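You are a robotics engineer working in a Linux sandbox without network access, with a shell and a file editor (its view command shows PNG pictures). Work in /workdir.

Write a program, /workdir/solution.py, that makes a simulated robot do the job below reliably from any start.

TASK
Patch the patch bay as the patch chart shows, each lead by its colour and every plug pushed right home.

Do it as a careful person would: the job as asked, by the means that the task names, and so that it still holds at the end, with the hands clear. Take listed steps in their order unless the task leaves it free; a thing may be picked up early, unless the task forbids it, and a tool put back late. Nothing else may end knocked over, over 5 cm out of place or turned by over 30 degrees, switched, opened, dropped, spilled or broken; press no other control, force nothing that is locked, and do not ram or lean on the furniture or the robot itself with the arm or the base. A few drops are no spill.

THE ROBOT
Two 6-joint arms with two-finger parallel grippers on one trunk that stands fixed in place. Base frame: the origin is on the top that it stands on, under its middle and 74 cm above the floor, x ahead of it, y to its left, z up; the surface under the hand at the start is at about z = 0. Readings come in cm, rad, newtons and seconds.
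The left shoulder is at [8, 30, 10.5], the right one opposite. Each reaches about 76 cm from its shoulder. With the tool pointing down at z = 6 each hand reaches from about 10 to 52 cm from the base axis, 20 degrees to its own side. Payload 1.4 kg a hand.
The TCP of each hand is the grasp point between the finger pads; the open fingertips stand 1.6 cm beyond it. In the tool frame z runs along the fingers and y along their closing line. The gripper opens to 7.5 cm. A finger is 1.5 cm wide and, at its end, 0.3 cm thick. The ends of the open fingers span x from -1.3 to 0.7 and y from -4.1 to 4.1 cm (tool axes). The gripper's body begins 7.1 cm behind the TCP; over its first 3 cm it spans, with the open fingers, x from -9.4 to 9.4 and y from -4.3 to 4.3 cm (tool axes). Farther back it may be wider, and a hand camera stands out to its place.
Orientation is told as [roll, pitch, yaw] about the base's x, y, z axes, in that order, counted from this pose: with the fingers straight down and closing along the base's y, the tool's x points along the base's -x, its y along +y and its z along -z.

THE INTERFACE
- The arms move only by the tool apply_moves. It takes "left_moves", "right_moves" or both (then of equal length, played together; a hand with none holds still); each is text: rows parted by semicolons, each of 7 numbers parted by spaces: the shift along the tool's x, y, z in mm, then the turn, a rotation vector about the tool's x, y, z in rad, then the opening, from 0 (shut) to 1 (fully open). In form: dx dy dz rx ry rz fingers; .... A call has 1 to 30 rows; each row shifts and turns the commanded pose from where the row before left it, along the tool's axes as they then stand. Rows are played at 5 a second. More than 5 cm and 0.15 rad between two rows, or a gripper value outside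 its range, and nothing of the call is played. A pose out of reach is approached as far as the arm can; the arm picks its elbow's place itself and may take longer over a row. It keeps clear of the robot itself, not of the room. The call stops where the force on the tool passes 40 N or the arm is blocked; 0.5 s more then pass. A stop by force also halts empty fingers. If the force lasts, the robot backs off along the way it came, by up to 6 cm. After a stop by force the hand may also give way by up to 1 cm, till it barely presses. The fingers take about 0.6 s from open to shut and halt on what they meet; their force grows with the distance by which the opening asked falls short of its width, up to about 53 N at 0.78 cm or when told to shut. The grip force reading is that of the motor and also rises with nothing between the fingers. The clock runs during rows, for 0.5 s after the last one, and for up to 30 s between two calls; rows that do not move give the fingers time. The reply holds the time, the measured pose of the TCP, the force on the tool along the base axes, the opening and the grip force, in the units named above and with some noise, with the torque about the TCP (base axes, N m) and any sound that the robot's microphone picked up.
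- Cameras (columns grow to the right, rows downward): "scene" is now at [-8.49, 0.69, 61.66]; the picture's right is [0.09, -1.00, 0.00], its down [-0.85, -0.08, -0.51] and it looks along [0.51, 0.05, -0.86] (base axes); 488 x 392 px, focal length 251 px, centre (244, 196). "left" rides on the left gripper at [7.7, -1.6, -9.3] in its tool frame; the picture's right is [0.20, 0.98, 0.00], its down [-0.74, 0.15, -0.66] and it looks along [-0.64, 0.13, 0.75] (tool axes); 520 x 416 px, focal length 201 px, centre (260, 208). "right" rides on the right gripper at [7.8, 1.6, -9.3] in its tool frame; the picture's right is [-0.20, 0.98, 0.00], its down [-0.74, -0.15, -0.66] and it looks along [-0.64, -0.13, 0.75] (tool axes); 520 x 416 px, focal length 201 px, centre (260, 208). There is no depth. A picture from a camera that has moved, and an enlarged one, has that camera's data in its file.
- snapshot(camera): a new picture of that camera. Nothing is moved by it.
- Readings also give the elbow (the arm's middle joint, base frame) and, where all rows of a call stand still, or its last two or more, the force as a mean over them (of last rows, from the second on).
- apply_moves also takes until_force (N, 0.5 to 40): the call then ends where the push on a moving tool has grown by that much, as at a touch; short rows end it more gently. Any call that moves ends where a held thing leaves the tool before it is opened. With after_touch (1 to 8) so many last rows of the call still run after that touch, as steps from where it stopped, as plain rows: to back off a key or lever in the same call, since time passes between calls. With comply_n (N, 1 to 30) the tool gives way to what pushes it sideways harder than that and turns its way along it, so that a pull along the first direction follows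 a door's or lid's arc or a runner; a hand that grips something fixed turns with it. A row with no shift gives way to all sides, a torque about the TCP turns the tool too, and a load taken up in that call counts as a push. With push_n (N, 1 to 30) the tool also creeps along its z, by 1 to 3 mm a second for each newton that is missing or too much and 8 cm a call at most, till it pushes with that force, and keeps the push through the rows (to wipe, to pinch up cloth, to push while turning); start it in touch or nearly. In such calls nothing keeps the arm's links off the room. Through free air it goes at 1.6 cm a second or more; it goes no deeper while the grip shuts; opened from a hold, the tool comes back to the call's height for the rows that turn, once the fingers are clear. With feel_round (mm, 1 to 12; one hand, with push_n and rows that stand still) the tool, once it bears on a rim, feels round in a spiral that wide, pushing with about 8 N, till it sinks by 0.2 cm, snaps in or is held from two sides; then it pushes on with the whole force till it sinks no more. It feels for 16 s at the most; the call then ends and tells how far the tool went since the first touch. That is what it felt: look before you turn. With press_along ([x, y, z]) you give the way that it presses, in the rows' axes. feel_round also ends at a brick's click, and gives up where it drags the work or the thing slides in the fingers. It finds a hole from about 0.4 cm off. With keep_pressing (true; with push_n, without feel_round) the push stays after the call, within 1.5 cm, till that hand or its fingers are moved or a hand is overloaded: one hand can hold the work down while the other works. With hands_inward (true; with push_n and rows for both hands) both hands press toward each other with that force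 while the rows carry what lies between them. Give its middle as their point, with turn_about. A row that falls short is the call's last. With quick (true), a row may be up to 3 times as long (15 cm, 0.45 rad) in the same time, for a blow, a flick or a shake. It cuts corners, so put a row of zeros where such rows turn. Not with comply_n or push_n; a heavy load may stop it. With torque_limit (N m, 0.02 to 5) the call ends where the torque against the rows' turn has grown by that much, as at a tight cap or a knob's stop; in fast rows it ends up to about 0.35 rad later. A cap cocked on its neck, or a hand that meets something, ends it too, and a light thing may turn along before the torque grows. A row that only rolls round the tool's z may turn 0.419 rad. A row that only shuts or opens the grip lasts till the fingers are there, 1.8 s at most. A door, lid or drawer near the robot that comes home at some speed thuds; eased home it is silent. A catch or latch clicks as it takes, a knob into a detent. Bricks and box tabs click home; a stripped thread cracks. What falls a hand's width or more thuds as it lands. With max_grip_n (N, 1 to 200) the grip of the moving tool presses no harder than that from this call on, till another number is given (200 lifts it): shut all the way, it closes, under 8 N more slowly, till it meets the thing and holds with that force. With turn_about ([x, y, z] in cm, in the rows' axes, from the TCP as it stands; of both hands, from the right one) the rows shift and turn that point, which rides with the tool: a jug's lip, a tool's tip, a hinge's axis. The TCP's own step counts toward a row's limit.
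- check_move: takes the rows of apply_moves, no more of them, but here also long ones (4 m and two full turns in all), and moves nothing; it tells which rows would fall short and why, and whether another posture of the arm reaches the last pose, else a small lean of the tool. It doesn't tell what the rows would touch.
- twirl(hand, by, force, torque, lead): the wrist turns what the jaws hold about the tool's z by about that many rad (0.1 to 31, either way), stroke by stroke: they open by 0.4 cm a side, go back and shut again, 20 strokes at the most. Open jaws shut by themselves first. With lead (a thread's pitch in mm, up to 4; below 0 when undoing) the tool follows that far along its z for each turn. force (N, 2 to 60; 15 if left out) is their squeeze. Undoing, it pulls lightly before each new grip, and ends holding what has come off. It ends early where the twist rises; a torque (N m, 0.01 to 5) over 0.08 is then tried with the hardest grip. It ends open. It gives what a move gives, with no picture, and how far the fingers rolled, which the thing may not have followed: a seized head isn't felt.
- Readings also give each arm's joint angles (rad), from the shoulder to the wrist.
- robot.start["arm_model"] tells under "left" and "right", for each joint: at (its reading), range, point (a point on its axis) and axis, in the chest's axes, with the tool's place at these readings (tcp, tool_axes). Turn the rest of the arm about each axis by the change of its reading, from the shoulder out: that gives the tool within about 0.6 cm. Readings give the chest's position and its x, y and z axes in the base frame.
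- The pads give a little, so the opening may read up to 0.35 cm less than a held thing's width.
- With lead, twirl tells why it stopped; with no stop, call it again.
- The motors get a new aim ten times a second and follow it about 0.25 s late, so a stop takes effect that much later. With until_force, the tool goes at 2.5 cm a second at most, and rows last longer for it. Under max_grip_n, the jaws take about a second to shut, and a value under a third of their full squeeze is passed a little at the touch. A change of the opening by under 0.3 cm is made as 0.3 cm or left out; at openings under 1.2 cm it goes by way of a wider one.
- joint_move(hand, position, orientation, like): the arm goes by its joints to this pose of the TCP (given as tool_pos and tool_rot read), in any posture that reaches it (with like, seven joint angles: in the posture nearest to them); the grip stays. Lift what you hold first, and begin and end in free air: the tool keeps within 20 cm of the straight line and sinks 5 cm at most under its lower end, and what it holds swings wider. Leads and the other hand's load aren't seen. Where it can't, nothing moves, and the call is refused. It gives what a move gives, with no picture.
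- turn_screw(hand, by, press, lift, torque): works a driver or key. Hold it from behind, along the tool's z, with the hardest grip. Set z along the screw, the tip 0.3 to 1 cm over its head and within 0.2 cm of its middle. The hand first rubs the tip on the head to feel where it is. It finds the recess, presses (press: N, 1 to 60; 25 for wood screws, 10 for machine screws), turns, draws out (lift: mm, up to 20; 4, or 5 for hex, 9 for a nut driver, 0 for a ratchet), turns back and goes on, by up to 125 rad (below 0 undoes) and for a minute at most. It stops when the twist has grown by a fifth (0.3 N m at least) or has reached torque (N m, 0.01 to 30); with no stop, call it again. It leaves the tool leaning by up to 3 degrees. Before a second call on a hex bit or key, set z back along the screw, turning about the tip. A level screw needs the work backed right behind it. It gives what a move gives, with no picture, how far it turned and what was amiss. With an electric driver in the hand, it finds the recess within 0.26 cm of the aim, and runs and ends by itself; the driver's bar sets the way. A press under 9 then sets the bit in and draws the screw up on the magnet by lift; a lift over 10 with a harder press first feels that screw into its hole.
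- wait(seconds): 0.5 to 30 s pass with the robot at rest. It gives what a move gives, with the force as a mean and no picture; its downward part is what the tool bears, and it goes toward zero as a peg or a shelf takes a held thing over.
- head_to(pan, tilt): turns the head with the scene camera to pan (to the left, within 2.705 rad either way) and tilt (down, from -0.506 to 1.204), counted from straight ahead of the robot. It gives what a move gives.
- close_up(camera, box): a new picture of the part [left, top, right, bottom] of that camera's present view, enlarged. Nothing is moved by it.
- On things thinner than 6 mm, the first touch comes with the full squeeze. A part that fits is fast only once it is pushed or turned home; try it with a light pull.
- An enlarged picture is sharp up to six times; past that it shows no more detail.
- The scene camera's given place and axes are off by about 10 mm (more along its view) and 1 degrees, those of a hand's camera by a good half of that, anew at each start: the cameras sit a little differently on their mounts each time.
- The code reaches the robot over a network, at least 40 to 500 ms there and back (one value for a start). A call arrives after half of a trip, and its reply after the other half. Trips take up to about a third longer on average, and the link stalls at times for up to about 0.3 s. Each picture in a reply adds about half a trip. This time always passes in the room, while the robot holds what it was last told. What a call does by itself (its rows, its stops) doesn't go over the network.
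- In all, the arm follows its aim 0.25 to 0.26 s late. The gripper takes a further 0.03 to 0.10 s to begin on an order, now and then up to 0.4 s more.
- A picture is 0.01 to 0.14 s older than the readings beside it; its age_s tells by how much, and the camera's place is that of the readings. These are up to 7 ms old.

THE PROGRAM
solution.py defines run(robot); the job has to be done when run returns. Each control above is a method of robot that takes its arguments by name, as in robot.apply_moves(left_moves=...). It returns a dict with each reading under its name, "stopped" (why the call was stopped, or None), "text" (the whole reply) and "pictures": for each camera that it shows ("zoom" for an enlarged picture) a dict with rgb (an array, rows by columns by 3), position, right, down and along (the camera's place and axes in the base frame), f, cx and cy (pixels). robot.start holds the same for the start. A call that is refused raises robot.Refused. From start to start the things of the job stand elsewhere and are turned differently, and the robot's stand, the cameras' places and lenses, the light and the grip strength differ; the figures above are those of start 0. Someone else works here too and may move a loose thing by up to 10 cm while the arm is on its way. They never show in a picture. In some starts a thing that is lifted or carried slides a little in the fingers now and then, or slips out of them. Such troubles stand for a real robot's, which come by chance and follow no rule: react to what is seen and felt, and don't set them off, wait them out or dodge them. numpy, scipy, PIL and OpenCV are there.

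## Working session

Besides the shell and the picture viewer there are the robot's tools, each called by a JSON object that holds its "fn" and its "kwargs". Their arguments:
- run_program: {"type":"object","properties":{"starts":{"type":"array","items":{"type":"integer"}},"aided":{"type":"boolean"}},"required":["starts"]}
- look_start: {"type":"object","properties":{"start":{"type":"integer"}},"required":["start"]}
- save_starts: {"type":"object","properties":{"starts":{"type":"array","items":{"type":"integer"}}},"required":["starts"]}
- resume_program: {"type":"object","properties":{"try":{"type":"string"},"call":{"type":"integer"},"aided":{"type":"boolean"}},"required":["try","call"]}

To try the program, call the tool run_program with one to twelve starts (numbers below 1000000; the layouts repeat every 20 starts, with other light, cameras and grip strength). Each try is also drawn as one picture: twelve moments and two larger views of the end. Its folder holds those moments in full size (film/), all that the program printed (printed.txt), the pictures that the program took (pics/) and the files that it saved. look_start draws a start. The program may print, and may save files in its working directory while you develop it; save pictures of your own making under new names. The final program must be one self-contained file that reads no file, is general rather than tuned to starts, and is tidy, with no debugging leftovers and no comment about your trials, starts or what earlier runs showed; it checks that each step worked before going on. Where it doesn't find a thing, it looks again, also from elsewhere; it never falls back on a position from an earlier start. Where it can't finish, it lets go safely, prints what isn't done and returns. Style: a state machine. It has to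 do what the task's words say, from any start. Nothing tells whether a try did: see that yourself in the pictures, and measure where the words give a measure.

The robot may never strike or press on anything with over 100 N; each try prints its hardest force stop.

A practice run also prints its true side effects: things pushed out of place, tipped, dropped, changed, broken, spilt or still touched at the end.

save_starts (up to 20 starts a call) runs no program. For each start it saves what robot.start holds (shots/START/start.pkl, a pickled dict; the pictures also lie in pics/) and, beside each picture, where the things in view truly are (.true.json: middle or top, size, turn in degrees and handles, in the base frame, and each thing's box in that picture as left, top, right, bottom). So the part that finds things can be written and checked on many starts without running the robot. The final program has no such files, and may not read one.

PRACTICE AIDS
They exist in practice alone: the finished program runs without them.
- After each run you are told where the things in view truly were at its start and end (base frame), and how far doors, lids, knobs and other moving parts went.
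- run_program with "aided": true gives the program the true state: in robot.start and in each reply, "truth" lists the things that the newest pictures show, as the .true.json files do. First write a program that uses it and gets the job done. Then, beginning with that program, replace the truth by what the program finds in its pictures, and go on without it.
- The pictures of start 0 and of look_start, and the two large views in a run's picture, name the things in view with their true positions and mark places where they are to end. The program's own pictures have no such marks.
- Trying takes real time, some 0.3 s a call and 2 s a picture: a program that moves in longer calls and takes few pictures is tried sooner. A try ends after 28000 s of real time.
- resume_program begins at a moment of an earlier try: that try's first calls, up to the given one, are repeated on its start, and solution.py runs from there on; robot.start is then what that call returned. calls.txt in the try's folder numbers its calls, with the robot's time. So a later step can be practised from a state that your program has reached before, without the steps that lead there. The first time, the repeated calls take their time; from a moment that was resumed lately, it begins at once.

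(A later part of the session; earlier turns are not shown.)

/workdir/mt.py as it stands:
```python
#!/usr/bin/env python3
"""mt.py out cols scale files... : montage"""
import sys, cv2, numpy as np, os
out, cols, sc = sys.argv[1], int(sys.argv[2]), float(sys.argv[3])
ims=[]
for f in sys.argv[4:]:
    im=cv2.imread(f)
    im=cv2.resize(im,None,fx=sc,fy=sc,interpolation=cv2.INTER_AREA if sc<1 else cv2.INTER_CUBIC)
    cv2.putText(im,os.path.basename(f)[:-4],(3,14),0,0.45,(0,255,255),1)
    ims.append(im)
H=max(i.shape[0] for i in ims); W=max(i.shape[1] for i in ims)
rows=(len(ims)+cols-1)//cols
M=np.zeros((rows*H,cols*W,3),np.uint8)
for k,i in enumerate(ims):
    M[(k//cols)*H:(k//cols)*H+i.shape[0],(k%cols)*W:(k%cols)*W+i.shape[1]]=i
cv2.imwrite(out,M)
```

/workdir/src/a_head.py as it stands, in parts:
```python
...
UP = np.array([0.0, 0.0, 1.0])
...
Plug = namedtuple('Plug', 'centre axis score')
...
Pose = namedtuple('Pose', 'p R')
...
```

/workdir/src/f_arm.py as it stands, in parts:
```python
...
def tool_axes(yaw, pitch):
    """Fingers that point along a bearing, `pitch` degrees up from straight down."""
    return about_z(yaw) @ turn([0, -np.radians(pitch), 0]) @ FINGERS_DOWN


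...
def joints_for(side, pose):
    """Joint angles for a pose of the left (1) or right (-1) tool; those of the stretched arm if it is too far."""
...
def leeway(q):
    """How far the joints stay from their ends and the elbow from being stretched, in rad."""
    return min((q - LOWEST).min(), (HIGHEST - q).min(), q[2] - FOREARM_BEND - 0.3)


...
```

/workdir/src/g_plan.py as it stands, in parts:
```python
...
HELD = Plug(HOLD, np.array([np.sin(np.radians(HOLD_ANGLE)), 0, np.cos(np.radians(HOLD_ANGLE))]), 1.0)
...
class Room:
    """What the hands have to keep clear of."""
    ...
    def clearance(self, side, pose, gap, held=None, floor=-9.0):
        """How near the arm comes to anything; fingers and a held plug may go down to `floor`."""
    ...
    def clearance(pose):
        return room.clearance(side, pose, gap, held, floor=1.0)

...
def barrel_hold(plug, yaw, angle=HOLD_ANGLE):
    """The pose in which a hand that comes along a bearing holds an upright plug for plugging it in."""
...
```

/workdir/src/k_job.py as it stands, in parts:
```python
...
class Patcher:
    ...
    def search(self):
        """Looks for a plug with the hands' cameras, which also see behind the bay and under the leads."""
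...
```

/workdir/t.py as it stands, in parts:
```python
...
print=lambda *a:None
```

View /workdir/v/a.png

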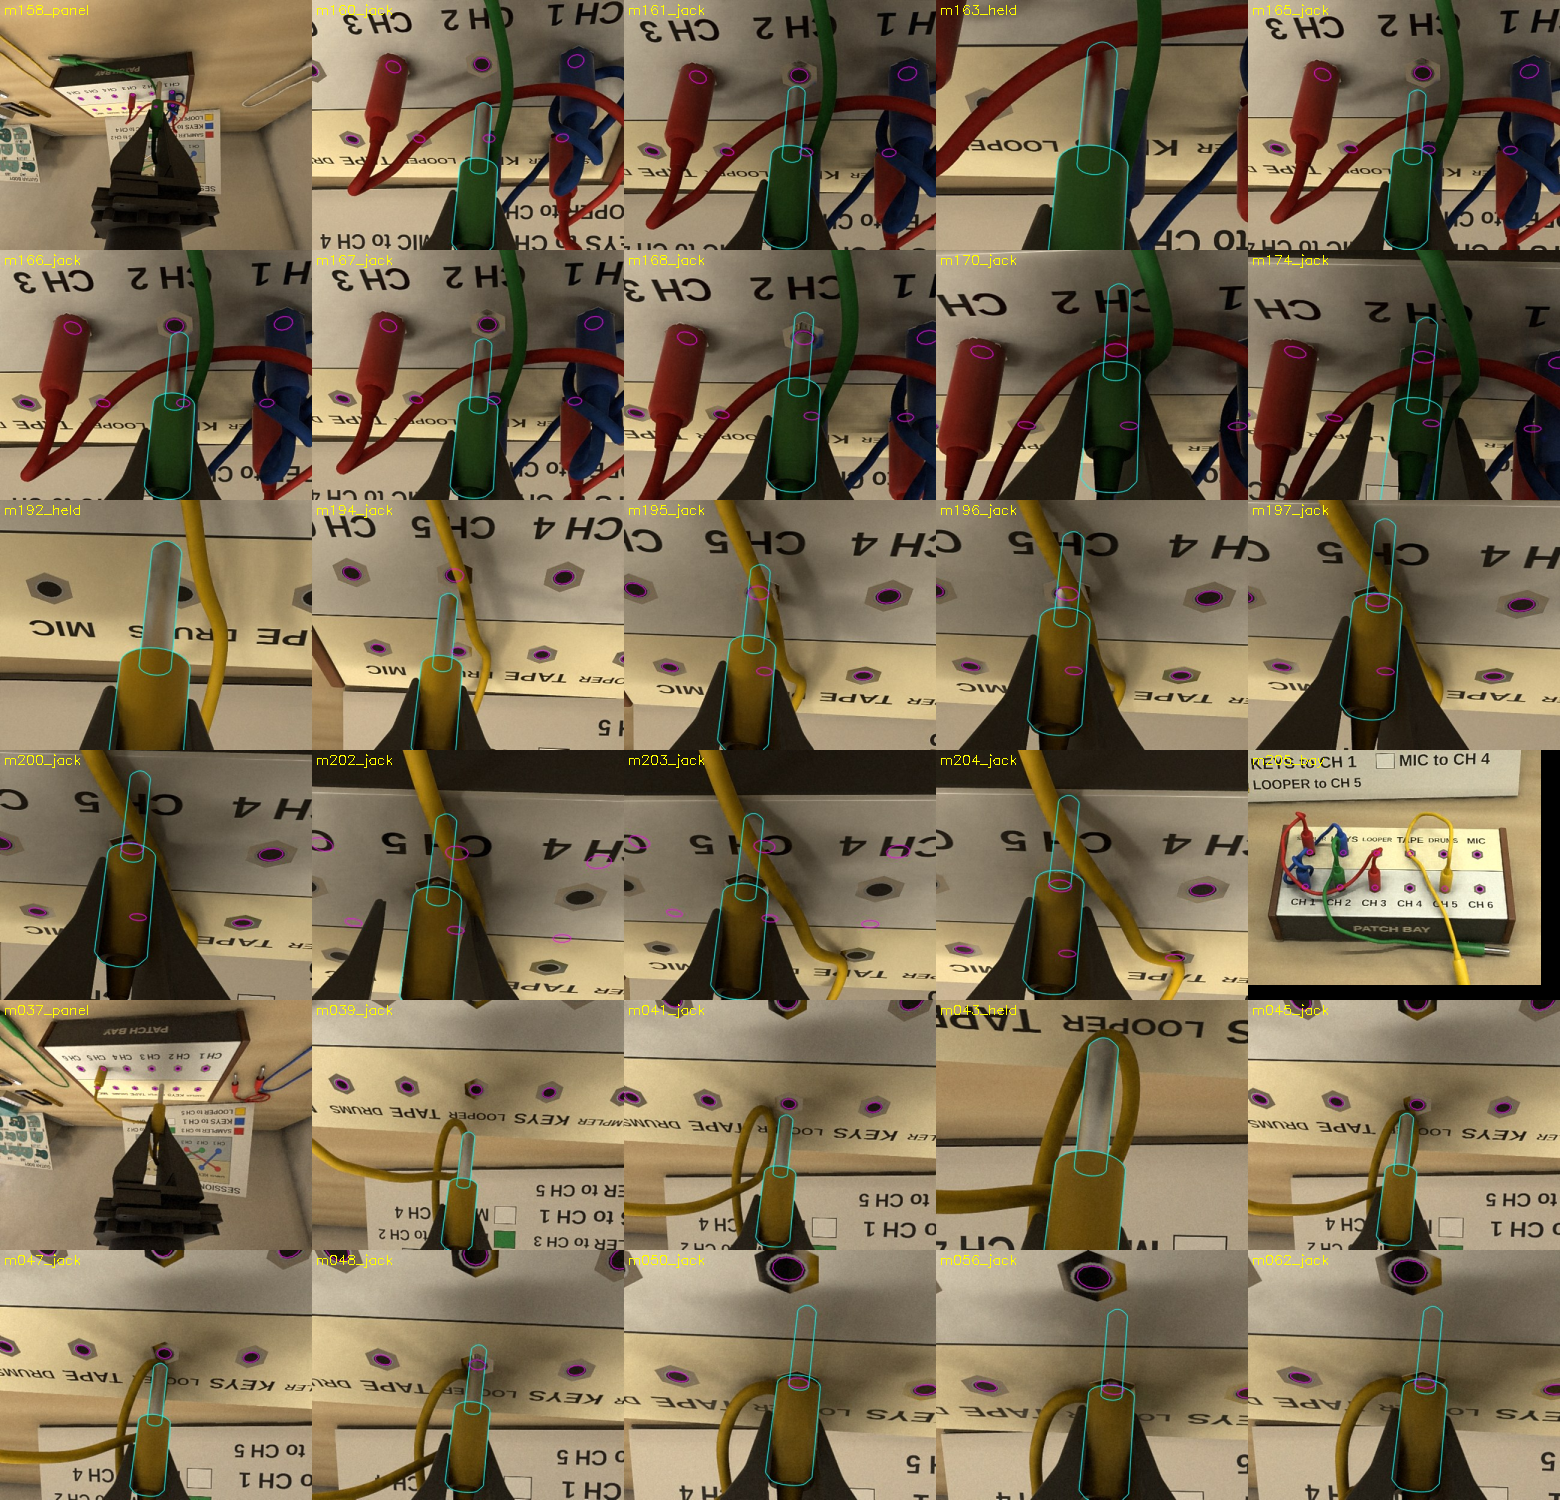

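```bash
cd /workdir && rm -f v/a.png; python3 mt.py v/a.png 5 0.6 runs/033_start21/m{158,160,162,164,168,172,176,180,184,188,190,192,194,198,202,206,210,216,221,222,225,227,232,240,241}*.jpg; grep -n "^press\|snap" runs/033_start21/log.txt | sed -n '28,80p' | cut -c1-220
```

```text
985:press 24  2.50
986:  mv 910.7 l [36.97 -7.59  8.51] lag [ -6.37   7.39 -11.03] F [0 0 2] gap 1.25 heard: snap stops so far: 2, the hardest at 40 N stopped in row 6 (left hand): the force on the tool passed its limit at 40 N (the readin
991:press 26 snap 1.24
996:press 26  2.42
1015:press 14  1.50
1021:press 18  2.67
1027:press 22  2.76
1032:press 24  2.38
1068:press 14  2.49
1073:press 18  2.51
1078:press 22  2.54
1083:press 24  2.66
1088:press 26  2.75
1093:press 26  2.39
1112:press 14  2.62
1117:press 18  3.00
1122:press 22  3.03
1233:press 14  1.89
1234:  mv 1128.6 r [33.58 -2.02  7.96] lag [-3.16 -2.55 -4.87] F [-3 -3 17] gap 1.25 heard: snap stops so far: 2, the hardest at 40 N
1238:press 18 snap 2.58
```

View /workdir/v/a.png

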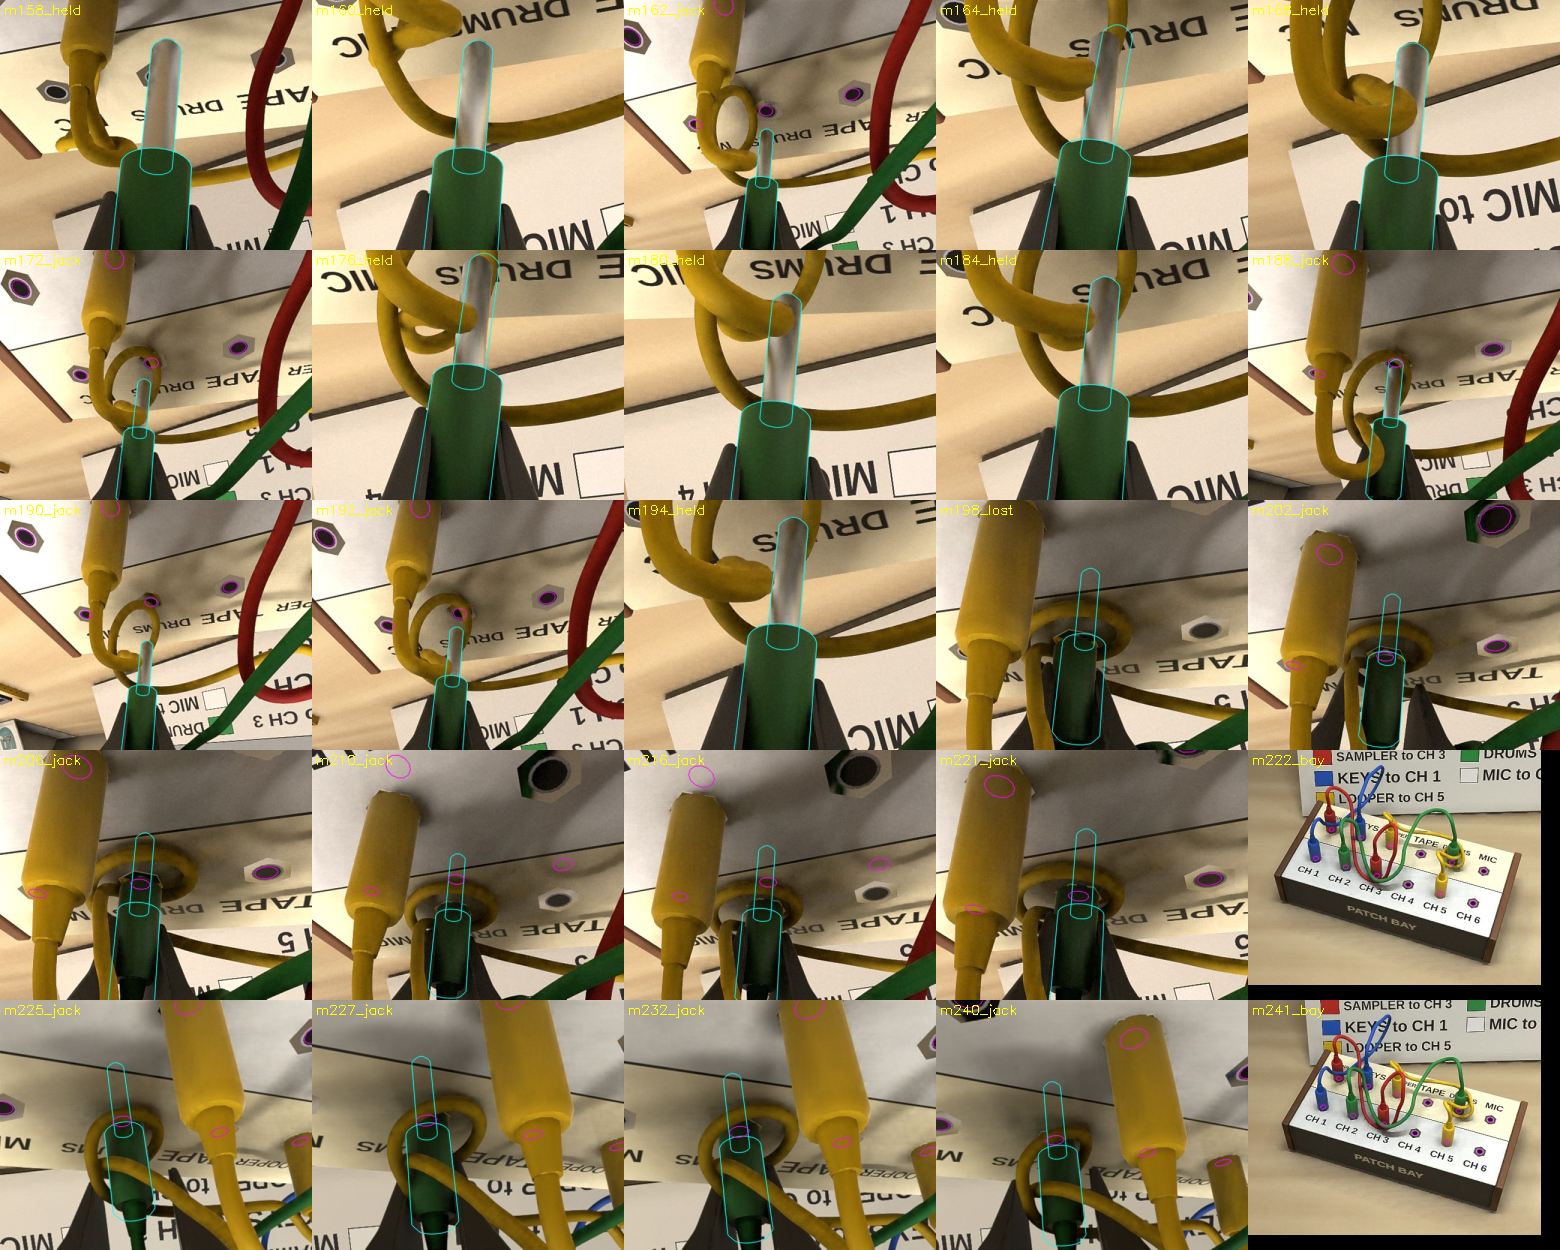

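```bash
cd /workdir && cat runs/*/log.txt 2>/dev/null | grep -o "stopped in row [0-9]* ([a-z]* hand): [^(;]*\|heard: [a-z, ]*\|[a-z ]*leant[a-z ]*" | sed 's/row [0-9]*/row/; s/stops so far//' | sort | uniq -c | sort -rn | head -20; rm -f v/a.png; python3 mt.py v/a.png 4 0.75 runs/033_start20/m{245,249}*.jpg runs/033_start21/m{267,268,272,273,278,279,284,285,286}*.jpg runs/033_start33/m132*.jpg; grep -A8 "APPROACH white (0" runs/033_start21/log.txt | grep -v "  mv" | cut -c1-200
```

```text
     30 stopped in row (left hand): the force on the tool changed by as much 
     25 heard: snap
     24 heard: snap 
     21 stopped in row (left hand): the force on the tool changed 
     13  the left forearm leant on something
      8 stopped in row (right hand): the force on the tool passed its limit at 40 N 
      6 stopped in row (right hand): the force on the tool changed by as much as was asked
      6 stopped in row (left hand): the force on the tool passed its limit at 40 N 
      6 stopped in row (left hand): the arm was blocked 
      6 stopped in row (left hand): the arm was blocked
      3 stopped in row (right hand): the force on the tool changed by as muc 
      1 stopped in row (right hand): the force on the tool changed by as muc [': 1, the hardest at 40 N']
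      1 stopped in row (left hand): the force on the tool passed its limit a [': 2, the hardest at 40 N']
      1 stopped in row (left hand): the force on the tool passed its limit a [': 1, the hardest at 40 N']
      1 stopped in row (left hand): the force on the tool passed 
===== APPROACH white (0 5) 1157.20
grasp True -2.00 right [ 29.28 -60.36   1.55] [ 0.17 -0.3  -0.94] 2.20 bias [0. 0. 0.]
  pic 268 hover
hover ()
SETBACK APPROACH the white plug isn't where it was seen
===== RECOVER white (0 5) 1162.20
--
===== APPROACH white (0 5) 1191.70
grasp True -0.30 right [ 32.15 -56.4    1.59] [ 0.11 -0.14 -0.98] 2.20 bias [0. 0. 0.]
  pic 273 hover
hover ()
SETBACK APPROACH the white plug isn't where it was seen
===== RECOVER white (0 5) 1199.70
--
===== APPROACH white (0 5) 1233.20
grasp True -0.20 right [ 29.01 -60.39   1.59] [ 0.07 -0.16 -0.98] 2.20 bias [0. 0. 0.]
  pic 278 hover
hover (((-6.60 7.90 0.00) -83 0.43))
grasp False -2.80 right [ 26.34 -51.32   1.6 ] [ 0.  0. -1.] 2.80 bias [0. 0. 0.]
  pic 279 hover
hover ()
--
===== APPROACH white (0 5) 1275.00
grasp True -0.00 right [ 33.13 -57.43   1.58] [ 0.16 -0.12 -0.98] 2.20 bias [0. 0. 0.]
  pic 284 hover
hover (((4.40 8.70 0.00) -90 0.42))
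grasp False -2.70 right [ 33.87 -50.78   1.6 ] [ 0.  0. -1.] 2.80 bias [0. 0. 0.]
  pic 285 hover
```

View /workdir/v/a.png

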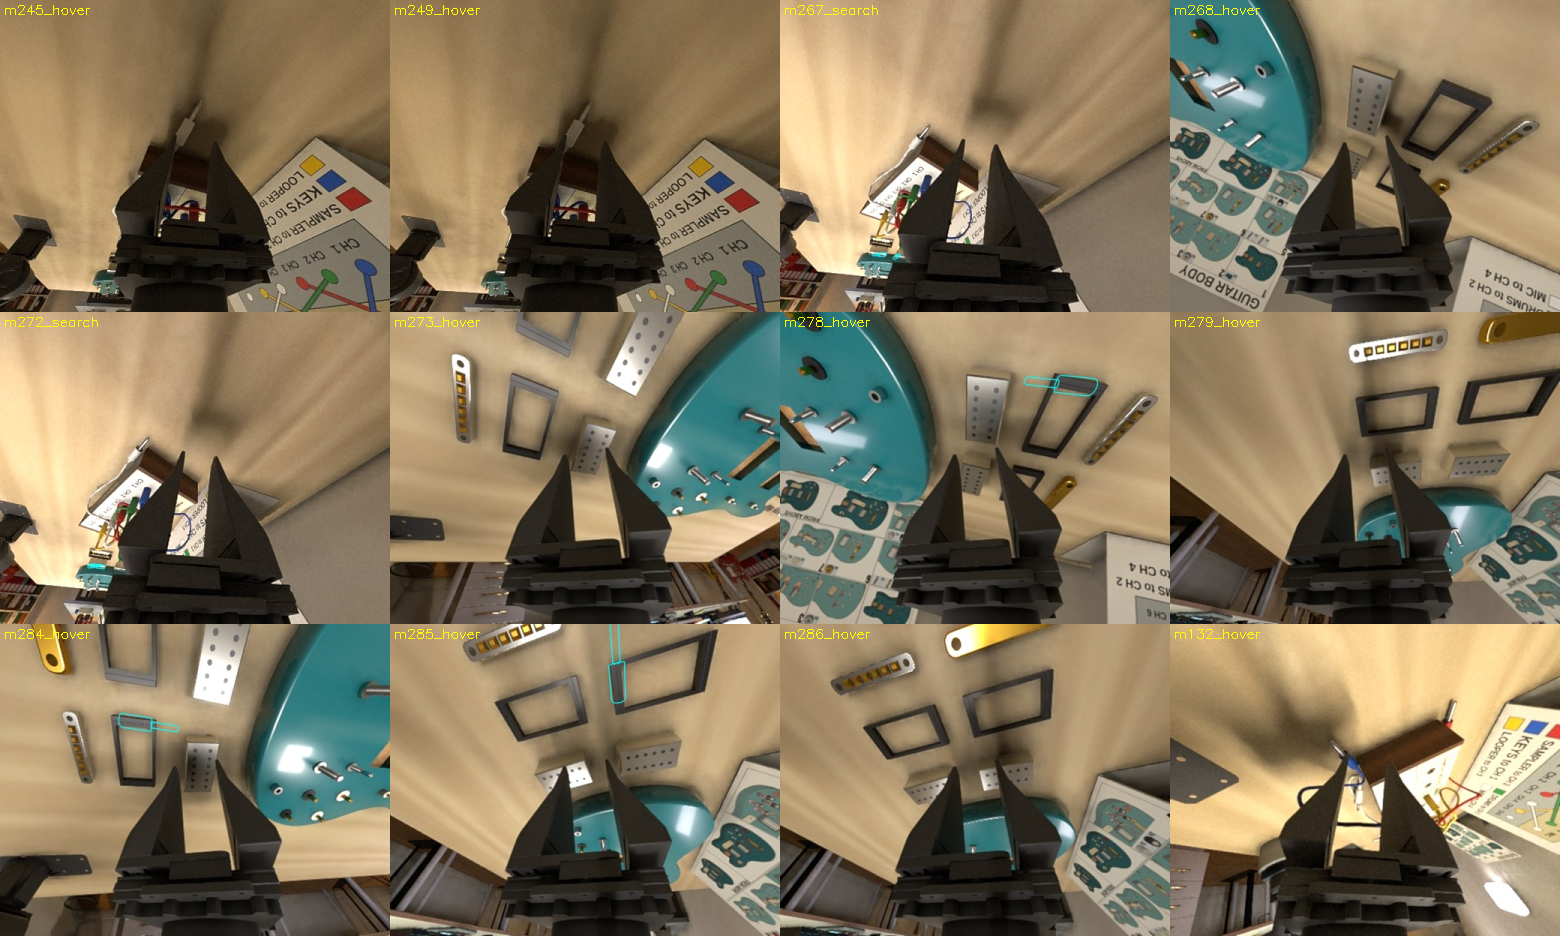

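```bash
cd /workdir && rm -f v/a.png; python3 mt.py v/a.png 4 0.75 runs/033_start21/m10[6-8]*.jpg runs/033_start30/m02[4-5]*.jpg runs/033_start33/m02[5-8]*.jpg runs/033_start30/m08[67]*.jpg runs/033_start30/m125*.jpg; for s in 21 30 33; do grep -B14 -m1 "0.0 cm apart" runs/033_start$s/log.txt | cut -c1-200; echo; done
```

```text
  pic 106 hover
hover (((0.50 -0.40 -0.00) 158 0.92))
===== PICK red (0 0) 498.10
grasp True -2.70 right [20.41  4.12  1.6 ] [ 0.  0. -1.] 2.20 bias [ 0.53 -0.37 -0.  ]
  mv 500.4 r [20.68  3.89  4.04] lag [ 0.01 -0.02  0.3 ] F [3 5 1] gap 3.50 stops so far: 1, the hardest at 40 N
lying (0.70 0.68 0.71 0.88 0.89 0.88 0.89 0.88 0.88 0.88 0.88 0.88 0.77 0.77 0.77 0.76 0.76 0.77 0.77 0.76 0.77 0.77 0.75 0.76) ([23.7   2.83  2.5 ] [-0.8   0.36 -0.48])
  pic 107 lying
grasp True -2.70 right [20.52  4.18  1.55] [ 0.44 -0.2  -0.88] 2.20 bias [-0.54  0.3   0.  ]
  mv 504.2 r [18.56  5.01  3.71] lag [ 0.32  0.04 -0.15] F [ 0 -5 -1] gap 3.50 stops so far: 1, the hardest at 40 N
lying (0.60 0.72 0.60 0.71 0.63 0.95 0.72 0.95 0.95 0.94 0.95 0.92 0.72 0.69 0.72 0.69 0.72 0.95 0.72 0.94 0.92 0.94 0.92 0.94) ([23.69  2.86  2.86] [-0.79  0.33 -0.51])
  pic 108 lying
grasp True -2.70 right [20.53  4.08  1.55] [ 0.47 -0.2  -0.86] 2.20 bias [-0.55  0.33  0.  ]
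  mv 508.4 r [19.25  4.64  2.11] lag [ 0.88 -0.6  -1.52] F [-3  5  8] gap 2.20 stops so far: 1, the hardest at 40 N
  mv 509.7 r [19.29  4.56  2.09] lag [ 0.84 -0.52 -1.5 ] F [-3  2  7] gap 0.00 stops so far: 1, the hardest at 40 N
SETBACK PICK the right hand hasn't got the red plug: its fingers are 0.0 cm apart

catches {}
===== APPROACH yellow (0 2) 112.80
grasp True -1.10 right [ 21.43 -14.29   1.6 ] [ 0.06  0.35 -0.93] 2.20 bias [0. 0. 0.]
  mv 127.3 r [ 24.7  -16.41   8.43] lag [-0.46  0.18 -0.39] F [ 1 -1  2] gap 3.50
  pic 24 hover
hover (((0.50 -0.20 0.00) -165 0.90))
===== PICK yellow (0 2) 127.30
grasp True -1.30 right [ 21.57 -14.82   1.6 ] [ 0.01  0.36 -0.93] 2.20 bias [ 0.54 -0.16  0.  ]
  mv 129.8 r [ 22.08 -15.72   3.97] lag [-0.21 -0.04 -0.14] F [ 3 -1  1] gap 3.50
lying (0.93 0.93 0.93 0.93 0.93 0.93 0.93 0.93 0.92 0.83 0.93 0.90) ([ 25.3  -13.71   1.13] [-0.98 -0.13 -0.15])
  pic 25 lying
grasp True -1.30 right [ 21.35 -14.32   1.64] [ 0.2   0.37 -0.91] 2.20 bias [-0.29 -0.28  0.  ]
  mv 133.5 r [ 20.9  -14.78   2.25] lag [-0.07  0.04 -1.42] F [0 0 1] gap 2.21 stops so far: 1, the hardest at 40 N stopped in row 8 (right hand): the force on the tool passed its limit at 40 N (the r
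  mv 135.0 r [ 20.9  -14.75   2.3 ] lag [ 0.   -0.03 -0.05] F [ 0 -1  0] gap 0.00 stops so far: 1, the hardest at 40 N
SETBACK PICK the right hand hasn't got the yellow plug: its fingers are 0.0 cm apart

  pic 26 hover
hover (((-0.80 0.30 0.00) -105 0.57))
===== PICK yellow (0 2) 126.80
grasp True 0.20 right [ 32.96 -17.52   1.6 ] [-0.3   0.19 -0.93] 2.20 bias [-0.85  0.26  0.  ]
  mv 128.8 r [ 32.91 -17.8    4.01] lag [-0.05  0.05  0.03] F [5 1 1] gap 3.52
lying (0.67 0.65 0.67 0.62 0.67 0.65 0.63 0.65 0.90 0.90 0.90 0.90) ([ 33.27 -14.35   3.12] [-0.49 -0.61 -0.62])
  pic 27 lying
grasp True -1.60 right [ 31.68 -16.42   1.6 ] [ 0.04  0.6  -0.8 ] 2.20 bias [-0.5  -1.02  0.  ]
  mv 131.8 r [ 31.2  -18.86   3.6 ] lag [-0.2  -0.06  0.15] F [4 0 1] gap 3.52
lying (0.65 0.73 0.67 0.73 0.73 0.73 0.73 0.74 0.75 0.79 0.75 0.95 0.74 0.78 0.78 0.78 0.76 0.78 0.78 0.95 0.73 0.95 0.95 0.94) ([ 33.46 -14.34   2.89] [-0.49 -0.63 -0.61])
  pic 28 lying
grasp True -1.60 right [ 31.72 -16.48   1.61] [ 0.03  0.59 -0.81] 2.20 bias [-0.31 -1.   -0.  ]
  mv 135.6 r [ 31.5  -17.79   1.86] lag [-0.43  0.26 -1.14] F [ 1 -5 10] gap 2.20
  mv 137.1 r [ 31.65 -17.93   1.87] lag [-0.58  0.4  -1.15] F [-1 -1  0] gap 0.00 stops so far: 1, the hardest at 40 N stopped in row 2 (right hand): the force on the tool passed its limit at 40 N (th
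SETBACK PICK the right hand hasn't got the yellow plug: its fingers are 0.0 cm apart
```

View /workdir/v/a.png

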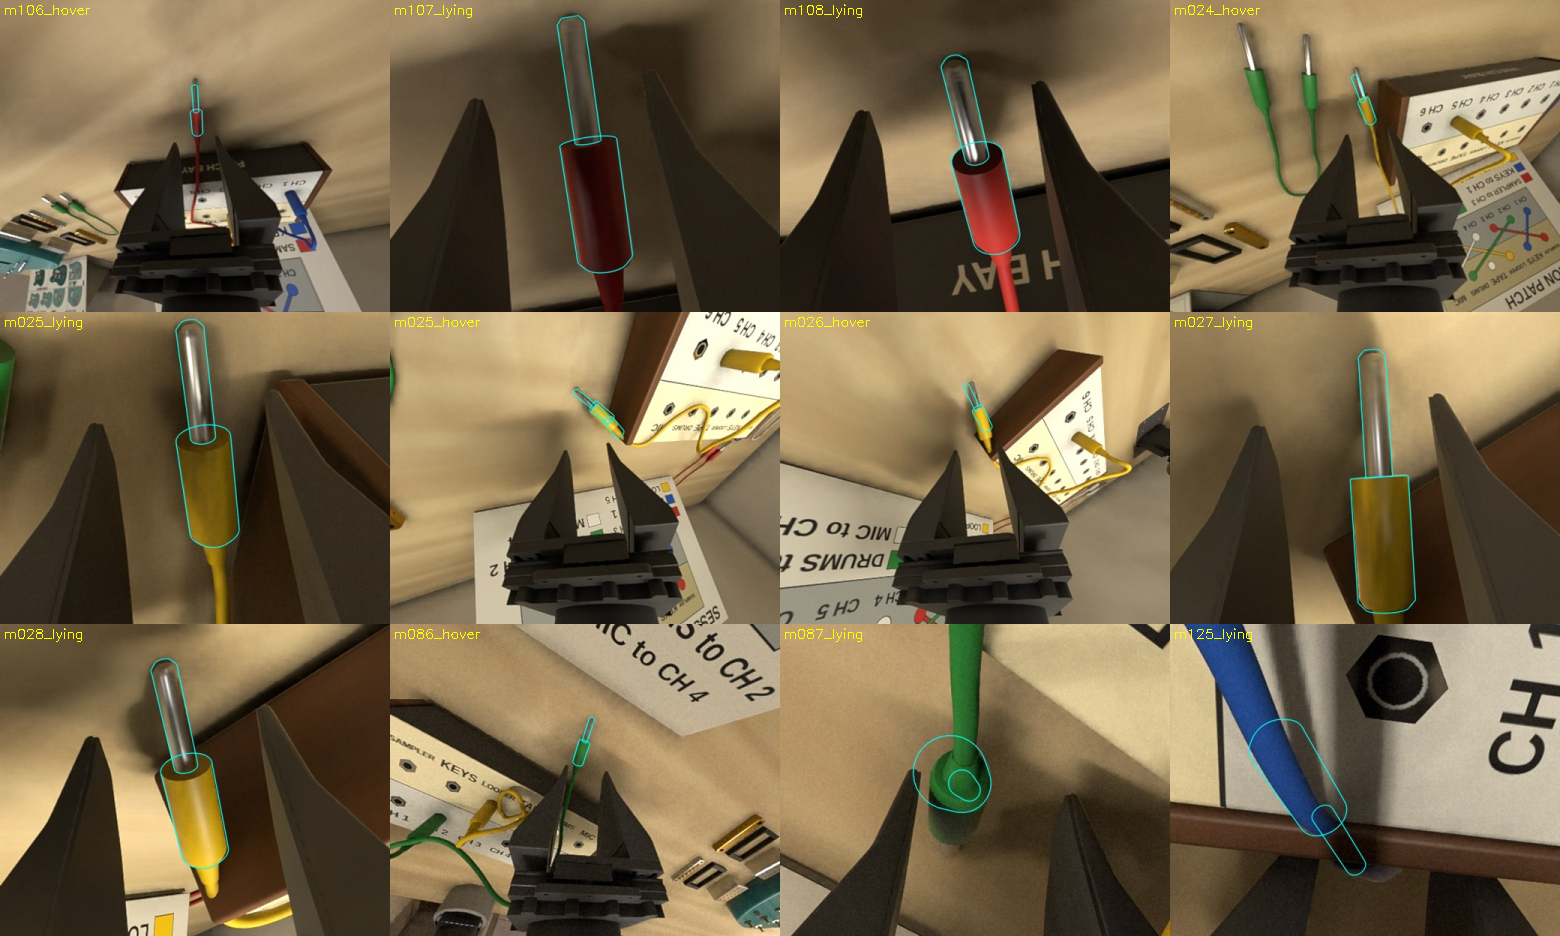

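```bash
cd /workdir && awk '/ENTER red \(0 0\)/,/PRESS red/' runs/033_start20/log.txt | grep -v "pic\|follow" | cut -c1-150; python3 - <<'EOF'
import glob,re
# tip offset at the last look before each entry and after it
for d in sorted(glob.glob('/workdir/runs/033_start*')):
    L=open(d+'/log.txt').read().split('\n'); on=False; seq=[]
    for l in L:
        if l.startswith('====='):
            if on: print(d[-2:],name,' | '.join(seq[-2:]) if len(seq)<5 else ' | '.join(seq))
            on='ENTER' in l; seq=[]; name=l[12:24]
        elif on and l.startswith('jack') and 'tip' in l:
            t=re.search(r'tip \[(.*?)\]',l).group(1).split()
            if float(t[2])<1.2: seq.append(' '.join('%.2f'%float(x) for x in t))
EOF
```

```text
===== ENTER red (0 0) 464.60
jack True 3.60 0.09 tip [-0.07 -0.11  2.92] root [-0.06 -0.12  5.92] skew [ 0.78 -0.95  0.  ]
  mv 467.4 r [37.6   9.3  11.61] lag [0.16 0.13 0.33] F [5 6 4] gap 1.25
jack True 3.30 0.21 tip [-0.08 -0.29  0.69] root [-0.05 -0.24  3.69] skew [ 0.32 -0.88  0.01]
  mv 469.5 r [37.59  9.49 11.51] lag [-0.11  0.13  0.47] F [6 5 3] gap 1.25
jack True 3.30 0.14 tip [ 0.03 -0.15  0.56] root [ 0.04 -0.12  3.56] skew [ 0.16 -0.88  0.01]
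  mv 472.3 r [37.63  9.52 10.7 ] lag [-0.09  0.07 -0.49] F [8 8 6] gap 1.25
jack True 3.10 0.11 tip [ 0.12 -0.11 -0.14] root [ 0.08 -0.1   2.86] skew [-0.18 -1.03  0.01]
  mv 474.3 r [37.79  9.53 13.2 ] lag [-0.15 -0.   -0.38] F [-5 -8 -4] gap 1.25
held [-0.13 -0.04  0.72] [25.52  0.29] tip [ 1.85 -0.02  4.87] 0.65
jack True 3.60 0.17 tip [0.27 0.05 2.32] root [0.19 0.03 5.32] skew [ 0.17 -1.46  0.01]
  mv 477.2 r [37.72  9.49 11.39] lag [ 0.   -0.03  0.53] F [2 4 1] gap 1.25
jack True 3.30 0.17 tip [-0.1  -0.01  0.52] root [-0.08  0.02  3.52] skew [ 0.06 -1.15  0.01]
  mv 484.4 r [38.06  9.21 10.83] lag [-0.16  0.14 -0.7 ] F [-4 -6 -1] gap 1.25
jack True 2.60 0.10 tip [ 0.51 -0.25 -0.07] root [ 0.44 -0.3   2.93] skew [ 0.72 -0.83 -0.  ]
  mv 486.3 r [38.11  9.16 13.34] lag [-0.04  0.06 -0.39] F [-6 -7 -4] gap 1.25
held [-0.15 -0.04  0.73] [25.82  0.3 ] tip [ 1.86 -0.02  4.87] 0.69
jack True 3.50 0.06 tip [ 0.61 -0.3   2.48] root [ 0.54 -0.33  5.48] skew [ 0.62 -0.84  0.  ]
  mv 489.1 r [37.59  9.4  11.16] lag [-0.27  0.36  0.28] F [8 9 5] gap 1.25
jack True 3.20 0.18 tip [ 0.01 -0.3   0.32] root [ 0.   -0.26  3.32] skew [ 0.21 -1.39  0.01]
  mv 491.4 r [37.62  9.49 11.21] lag [-0.05  0.15  0.66] F [4 5 2] gap 1.25
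jack True 3.30 0.10 tip [-0.05 -0.11  0.37] root [-0.06 -0.08  3.37] skew [ 0.14 -1.46  0.01]
  mv 495.8 r [37.97  9.2  10.83] lag [-0.3   0.35 -0.72] F [4 4 6] gap 1.25
jack True 2.60 0.17 tip [ 0.51 -0.29 -0.11] root [ 0.5  -0.34  2.89] skew [ 0.93 -0.78 -0.  ]
  mv 497.7 r [38.09  9.19 13.53] lag [-0.11  0.02 -0.58] F [-6 -8 -3] gap 1.25
held [-0.13 -0.04  0.7 ] [25.68  0.32] tip [ 1.87 -0.02  4.85] 0.71
jack True 3.60 0.11 tip [ 0.55 -0.32  2.69] root [ 0.52 -0.37  5.69] skew [ 0.71 -0.79 -0.  ]
  mv 500.6 r [37.62  9.68 11.84] lag [-0.14 -0.    0.08] F [10 11  5] gap 1.25
jack True 3.30 0.35 tip [-0.   -0.02  0.68] root [-0.01 -0.01  3.68] skew [ 0.14 -0.66  0.  ]
  mv 507.5 r [37.68  9.54 10.22] lag [0.07 0.04 0.21] F [0 2 0] gap 1.25
jack True 2.50 0.40 tip [ 0.02 -0.09 -0.56] root [-0.05 -0.05  2.44] skew [-0.27 -1.19  0.  ]
===== PRESS red (0 0) 507.50
20 blue (1 0) 1 -0.15 -0.13 0.71 | 0.05 0.05 -0.99
20 blue (0 1) 2 0.06 0.08 0.68 | 0.06 0.02 -0.95
20 red (1 2) 32 -0.09 0.14 0.80 | 0.10 0.03 -0.97
20 red (0 0) 46 -0.08 -0.29 0.69 | 0.03 -0.15 0.56 | 0.12 -0.11 -0.14 | -0.10 -0.01 0.52 | 0.51 -0.25 -0.07 | 0.01 -0.30 0.32 | -0.05 -0.11 0.37 | 0.51 -0.29 -0.11 | -0.00 -0.02 0.68 | 0.02 -0.09 -0.56
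20 green (1 1)  0.09 -0.05 0.63 | 0.18 -0.10 -0.10 | 0.23 -0.14 0.81 | -0.22 0.23 0.72 | 0.13 -0.11 0.80 | 0.03 -0.04 -0.93
20 yellow (1 4) 0.09 -0.14 0.97 | 0.05 -0.01 -1.01
20 yellow (0 2) 0.13 -0.08 0.75 | 0.03 0.00 -0.93
20 white (1 3)  -0.03 -0.09 0.65 | 0.08 0.01 -1.02
21 yellow (1 4) -0.06 0.02 0.53 | 0.07 -0.04 -1.01
21 yellow (0 2) -0.11 0.15 0.77 | 0.12 -0.06 -1.00
21 blue (1 0) 2 0.05 0.03 0.80 | 0.12 0.08 -0.78
21 blue (0 1) 3 -0.12 0.14 0.81 | 0.15 0.07 -0.99
21 red (1 2) 46 0.07 0.04 0.55 | 0.12 -0.01 -1.00
21 red (0 0) 58 -0.04 0.06 0.82 | 0.04 0.03 -0.81
21 green (1 1)  0.11 -0.11 0.78 | 0.03 -0.11 -0.90
21 green (0 4)  0.38 -0.14 0.95 | 0.25 -0.54 0.74 | 0.49 -0.24 -0.02 | -0.03 -0.45 -0.06 | -0.02 -0.34 1.03 | 0.39 -0.01 1.03 | 0.47 0.02 1.06 | 0.50 -0.21 -0.07 | 0.20 -0.51 0.75 | -0.09 -0.56 1.05 | 0.29 -0.04 0.65 | 0.13 -0.07 -0.13 | 0.13 -0.19 0.82 | -0.00 -0.15 1.10 | -0.14 -0.25 1.08 | 0.05 -0.04 -0.92
21 white (1 3)  0.22 0.15 0.89 | -0.05 -0.11 0.82 | 0.12 0.14 -0.09 | -0.05 0.23 0.82 | -0.00 0.03 0.61 | 0.07 0.00 -0.90
30 yellow (1 4) 0.19 -0.02 0.79 | 0.18 -0.05 -1.10
30 yellow (0 2) 0.38 -0.48 1.10 | -0.02 -0.04 0.83 | 0.17 -0.28 -0.11 | -0.10 -0.41 0.74 | 0.07 -0.21 1.13 | 0.06 -0.12 0.67 | 0.06 -0.01 -0.91
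30 green (1 1)  0.02 -0.10 0.72 | 0.06 -0.02 -0.94
30 red (1 2) 53 -0.00 0.05 0.64 | -0.01 0.02 -0.89
33 yellow (1 4) 0.06 0.06 0.77 | 0.21 -0.02 -0.82
33 yellow (0 2) 0.14 -0.15 0.90 | 0.02 -0.03 -0.95
33 red (1 2) 33 0.08 -0.06 0.84 | 0.03 0.01 -0.93
33 blue (1 0) 4 0.00 0.09 0.52 | 0.14 0.03 -1.02
33 white (1 3)  0.07 0.19 0.82 | 0.18 0.09 -0.64
```

```bash
cd /workdir && grep -l "feel_round" runs/*/calls.txt *.py v/*.py 2>/dev/null | head; grep -h "feel_round" runs/*/calls.txt | head -3 | cut -c1-400; grep -rh -i "since the first touch\|felt" runs/*/printed.txt runs/*/log.txt | head -8 | cut -c1-400; cat v/dev.py; cat build.sh; head -c 600 runs/033_start20/calls.txt
```

```text
56.9 left push p [36.65 -6.32 10.54] F [0.1, -0.1, 11.0] gap 1.24 52.8 q [0.892, 0.429, 0.0, 1.438, 0.7, 1.656, 0.082] None ['the left tool went since the first touch: [-0.1, -0.08, -0.02]']
118.2 left push 26 {'feel_round': 1} p [36.65 -6.27  9.78] err [ 0.   -0.11 -0.45] [-0.1 -0.3 -0. ] F [-1.4  1.6 13.2] T [0.34, 0.29, 0.04] gap 1.26 53.3  ['the left tool went since the first touch: [0.02, -0.01, -0.24]']
135.2 left push 26 {'feel_round': 1} p [36.6  -6.27  9.62] err [-0.05 -0.11 -0.61] [-1.2 -1.3  0.5] F [-0.8  3.2 11. ] T [0.19, 0.4, -0.08] gap 1.26 52.8  ['the left tool went since the first touch: [0.02, -0.01, -0.16]']
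152.3 left push 26 {'feel_round': 1} p [36.56 -6.28  9.45] err [-0.09 -0.12 -0.78] [-3.4 -3.6  1.1] F [ 2.6  1.2 11.1] T [0.09, 0.47, -0.1] gap 1.26 52.7  ['the left tool went since the first touch: [0.01, -0.01, -0.16]']
169.4 left push 26 {'feel_round': 1} p [36.53 -6.31  9.34] err [-0.12 -0.15 -0.89] [-5.2 -5.3  1.5] F [ 0.   1.8 10.2] T [0.06, 0.29, -0.07] gap 1.26 53.5  ['the left tool went since the first touch: [0.01, -0.01, -0.1]']
186.5 left push 26 {'feel_round': 1} p [36.49 -6.34  9.24] err [-0.16 -0.18 -0.99] [-5.9 -6.5  2.1] F [ 0.8  2.1 10.7] T [0.0, 0.26, -0.01] gap 1.26 53.3  ['the left tool went since the first touch: [0.0, 0.0, -0.08]']
import glob,json,sys,time,pickle,os
for f in sorted(glob.glob('/workdir/src/[a-y]_*.py')): exec(compile(open(f).read(),f,'exec'))
np.set_printoptions(precision=2,suppress=True,linewidth=200)
def load(path):
    path=path[:-4] if path.endswith('.png') else path
    d=json.load(open(path+'.json')); d['rgb']=cv2.imread(path+'.png')[:,:,::-1].copy(); return d
def bgr(v,g=1.0): return np.clip(v.rgb[:,:,::-1]*g,0,255).astype(np.uint8).copy()
def ip(p): return tuple(int(round(x*16)) for x in p)
def draw(im,v,p,col=(255,255,0),txt=True):
    for pr in (BARREL,PIN):
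        c,_=outline(v,pr,p.centre,p.axis); cv2.polylines(im,[np.round(c*16).astype(np.int32)],True,col,1,cv2.LINE_AA,4)
    if txt: cv2.putText(im,'%.2f'%p.score,tuple(int(x) for x in v.project(p.centre)+8),0,0.4,col,1)
def mont(ims,cols,out='/workdir/v/a.png',sc=1):
    H=max(i.shape[0] for i in ims); W=max(i.shape[1] for i in ims); rows=-(-len(ims)//cols); M=np.zeros((rows*H,cols*W,3),np.uint8)
    for k,i in enumerate(ims): M[k//cols*H:k//cols*H+i.shape[0],k%cols*W:k%cols*W+i.shape[1]]=i if i.ndim==3 else i[...,None]
    cv2.imwrite(out,cv2.resize(M,None,fx=sc,fy=sc,interpolation=cv2.INTER_AREA))
def marked(path):
    d=pickle.load(open(glob.glob(path+'*.pkl')[0],'rb')); v=View(d,d['tone'])
    d['plugs']=[Plug(*p) for p in d['plugs']]; d['panel']=d['panel'] and Pose(*d['panel'])
    return v,d
#!/bin/bash
cd /workdir
if [ "$1" = final ]; then cat src/[a-k]_*.py | grep -v '#DBG' > solution.py; else cat src/[a-y]_*.py $1 > solution.py; fi
python -m pyflakes solution.py 2>/dev/null; python -c "import solution"
1 0.1 s check_move
2 3.8 s apply_moves
3 4.9 s apply_moves
4 5.0 s close_up
5 6.4 s apply_moves
6 6.5 s close_up
7 6.8 s check_move
8 10.5 s apply_moves
9 11.5 s apply_moves
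10 11.7 s close_up
11 13.2 s apply_moves
12 13.4 s close_up
13 14.7 s head_to
14 14.9 s snapshot
15 15.2 s snapshot
16 16.1 s close_up
17 16.7 s close_up
18 17.0 s close_up
19 17.5 s close_up
20 17.8 s close_up
21 24.8 s check_move
22 28.1 s apply_moves
23 28.2 s snapshot
24 30.3 s apply_moves
25 30.5 s close_up
26 33.4 s apply_moves
27 34.7 s apply_moves
28 36.0 s apply_moves
29 39.3 s apply_moves
30 40.1 s apply_moves
31
```

```bash
cd /workdir && cat > v/t19.py <<'EOF'
exec(open('/workdir/v/dev.py').read())
room=Room(); room.edges=[(50,0),(-90,0)]
# feasible low holding poses of the right hand
for z in (7.2,12):
  print('z',z)
  for x in range(14,31,3):
    row=[]
    for y in range(6,-25,-4):
        ok=[]
        for yaw in range(-60,121,10):
            pose=barrel_hold(Plug(np.array([x,y,z-0.5]),-UP,1),yaw)
            if leeway(joints_for(-1,pose))>0.08 and room.clearance(-1,pose,1.3,HELD)>1.5: ok.append(yaw)
        row.append('%4d..%-4d'%(ok[0],ok[-1]) if ok else '    -     ')
    print(x,' '.join(row))
print('y  ',list(range(6,-25,-4)))
print('offer poses left hand: feasible swings')
for wall in (41,50):
  room.edges=[(wall,0),(-90,0)]
  for x in range(14,34,3):
    row=[]
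    for y in range(0,29,4):
        ok=[s for s in range(-30,61,10) for pose in [Pose(np.array([x,y,12.]),tool_axes(s-90,75))] if leeway(joints_for(1,pose))>0.1 and room.clearance(1,pose,0.5)>1.5]
        row.append('%4d..%-4d'%(ok[0],ok[-1]) if ok else '    -     ')
    print(x,' '.join(row))
  print('y  ',list(range(0,29,4)))
EOF
python3 v/t19.py; grep -h "^edges" runs/03[13]*/log.txt; grep -h "^meeting" runs/033*/log.txt | sort | uniq -c
```

```text
z 7.2
14  -20..120   -20..120    40..120    20..120    10..120   -20..120      -          -     
17  -30..120   -30..120   -30..120    20..120     0..120   -40..120   -40..120      -     
20  -30..120   -30..120   -30..120   -40..120   -40..120   -40..120   -50..120   -60..120 
23  -30..120   -40..120   -40..120   -40..120   -50..120   -50..120   -60..120   -60..120 
26  -30..120   -40..120   -40..120   -50..120   -50..120   -60..120   -60..120   -60..120 
29  -30..120   -40..120   -50..120   -50..120   -60..120   -60..120   -60..120   -60..110 
z 12
14  -10..120    60..120    40..120    20..120    10..120   -20..120   -10..120      -     
17  -10..120   -20..120    30..120    20..120     0..120   -30..120   -30..120   -30..100 
20  -10..120   -20..120   -30..120   -30..120   -40..120   -40..120   -40..120   -40..100 
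23  -20..120   -20..120   -30..120   -40..120   -40..120   -50..120   -50..120   -60..110 
26  -20..120   -30..120   -30..120   -40..120   -50..120   -50..120   -60..120   -60..110 
29  -20..120   -30..120   -30..120   -40..120   -50..120   -60..120   -60..120   -60..110 
y   [6, 2, -2, -6, -10, -14, -18, -22]
offer poses left hand: feasible swings
14     -          -          -       -20..-20      -          -          -          -     
17  -30..-30   -30..-30   -30..-30   -10..-10      -          -          -          -     
20  -30..-20   -30..-20   -20..-20   -10..-10     0..0        -          -          -     
23  -30..-10   -30..-10   -20..-10   -10..0       0..20     20..20       -          -     
26  -30..0     -30..0     -20..0     -10..10      0..30     20..40       -          -     
29  -30..20    -20..10    -20..10    -10..20      0..30     20..50     50..60       -     
32  -30..60    -20..20    -20..20    -10..30      0..40     20..50     50..60       -     
y   [0, 4, 8, 12, 16, 20, 24, 28]
14  -30..0     -30..-10   -30..-10   -20..-20      -          -          -          -     
17  -30..50    -30..60    -30..0     -10..-10      -          -          -          -     
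20  -30..60    -30..60    -20..10    -10..10      0..0        -          -          -     
23  -30..60    -30..60    -20..20    -10..30      0..20     20..20       -          -     
26  -30..60    -30..60    -20..40    -10..40      0..50     10..40     30..40     40..40  
29  -30..60    -20..60    -20..60    -10..50      0..60     10..60     20..60     30..60  
32  -30..60    -20..60    -20..60    -10..60      0..60     10..60     20..60     30..60  
y   [0, 4, 8, 12, 16, 20, 24, 28]
edges ((47.75 -0.00) (-90.00 0.00))
edges ((41.50 -0.00) (-90.00 0.00))
edges ((47.75 -0.00) (-61.43 0.02))
edges ((47.18 -0.02) (-60.64 -0.04))
edges ((48.25 -0.00) (-59.82 -0.02)) board [57.46  4.39 13.5 ] [ 0.9   0.03 -0.43]
edges ((42.75 -0.00) (-66.43 0.02)) board [57.28 -8.2  13.5 ] [ 0.9   0.03 -0.43]
edges ((48.50 -0.00) (-90.00 0.00)) board [57.04  7.28 13.5 ] [ 0.9   0.04 -0.43]
edges ((47.25 -0.00) (-62.18 0.02)) board [ 57.   -11.01  13.5 ] [ 0.9  -0.03 -0.43]
      1 meeting [18.  3. 12.] -85
      1 meeting [18.  6. 12.] -85
      1 meeting [20.  0. 12.] 85
      1 meeting [20.  3. 12.] 85
      1 meeting [20.  6. 12.] -85
      1 meeting [20.  6. 12.] 85
      1 meeting [22.  0. 12.] 85
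      1 meeting [22.  3. 12.] -85
      2 meeting [22.  3. 12.] 85
      1 meeting [22.  6. 12.] -85
      1 meeting [22.  6. 12.] -97
      6 meeting [22.  6. 12.] 85
      4 meeting [22. -6. 12.] -85
      1 meeting [24.  -3.  13.5] -85
      2 meeting [24.  3. 12.] 85
      1 meeting [24.  6. 12.] -85
      1 meeting [24.  6. 12.] 85
      1 meeting [24. -3. 12.] 85
      1 meeting [24. -6. 12.] -85
```

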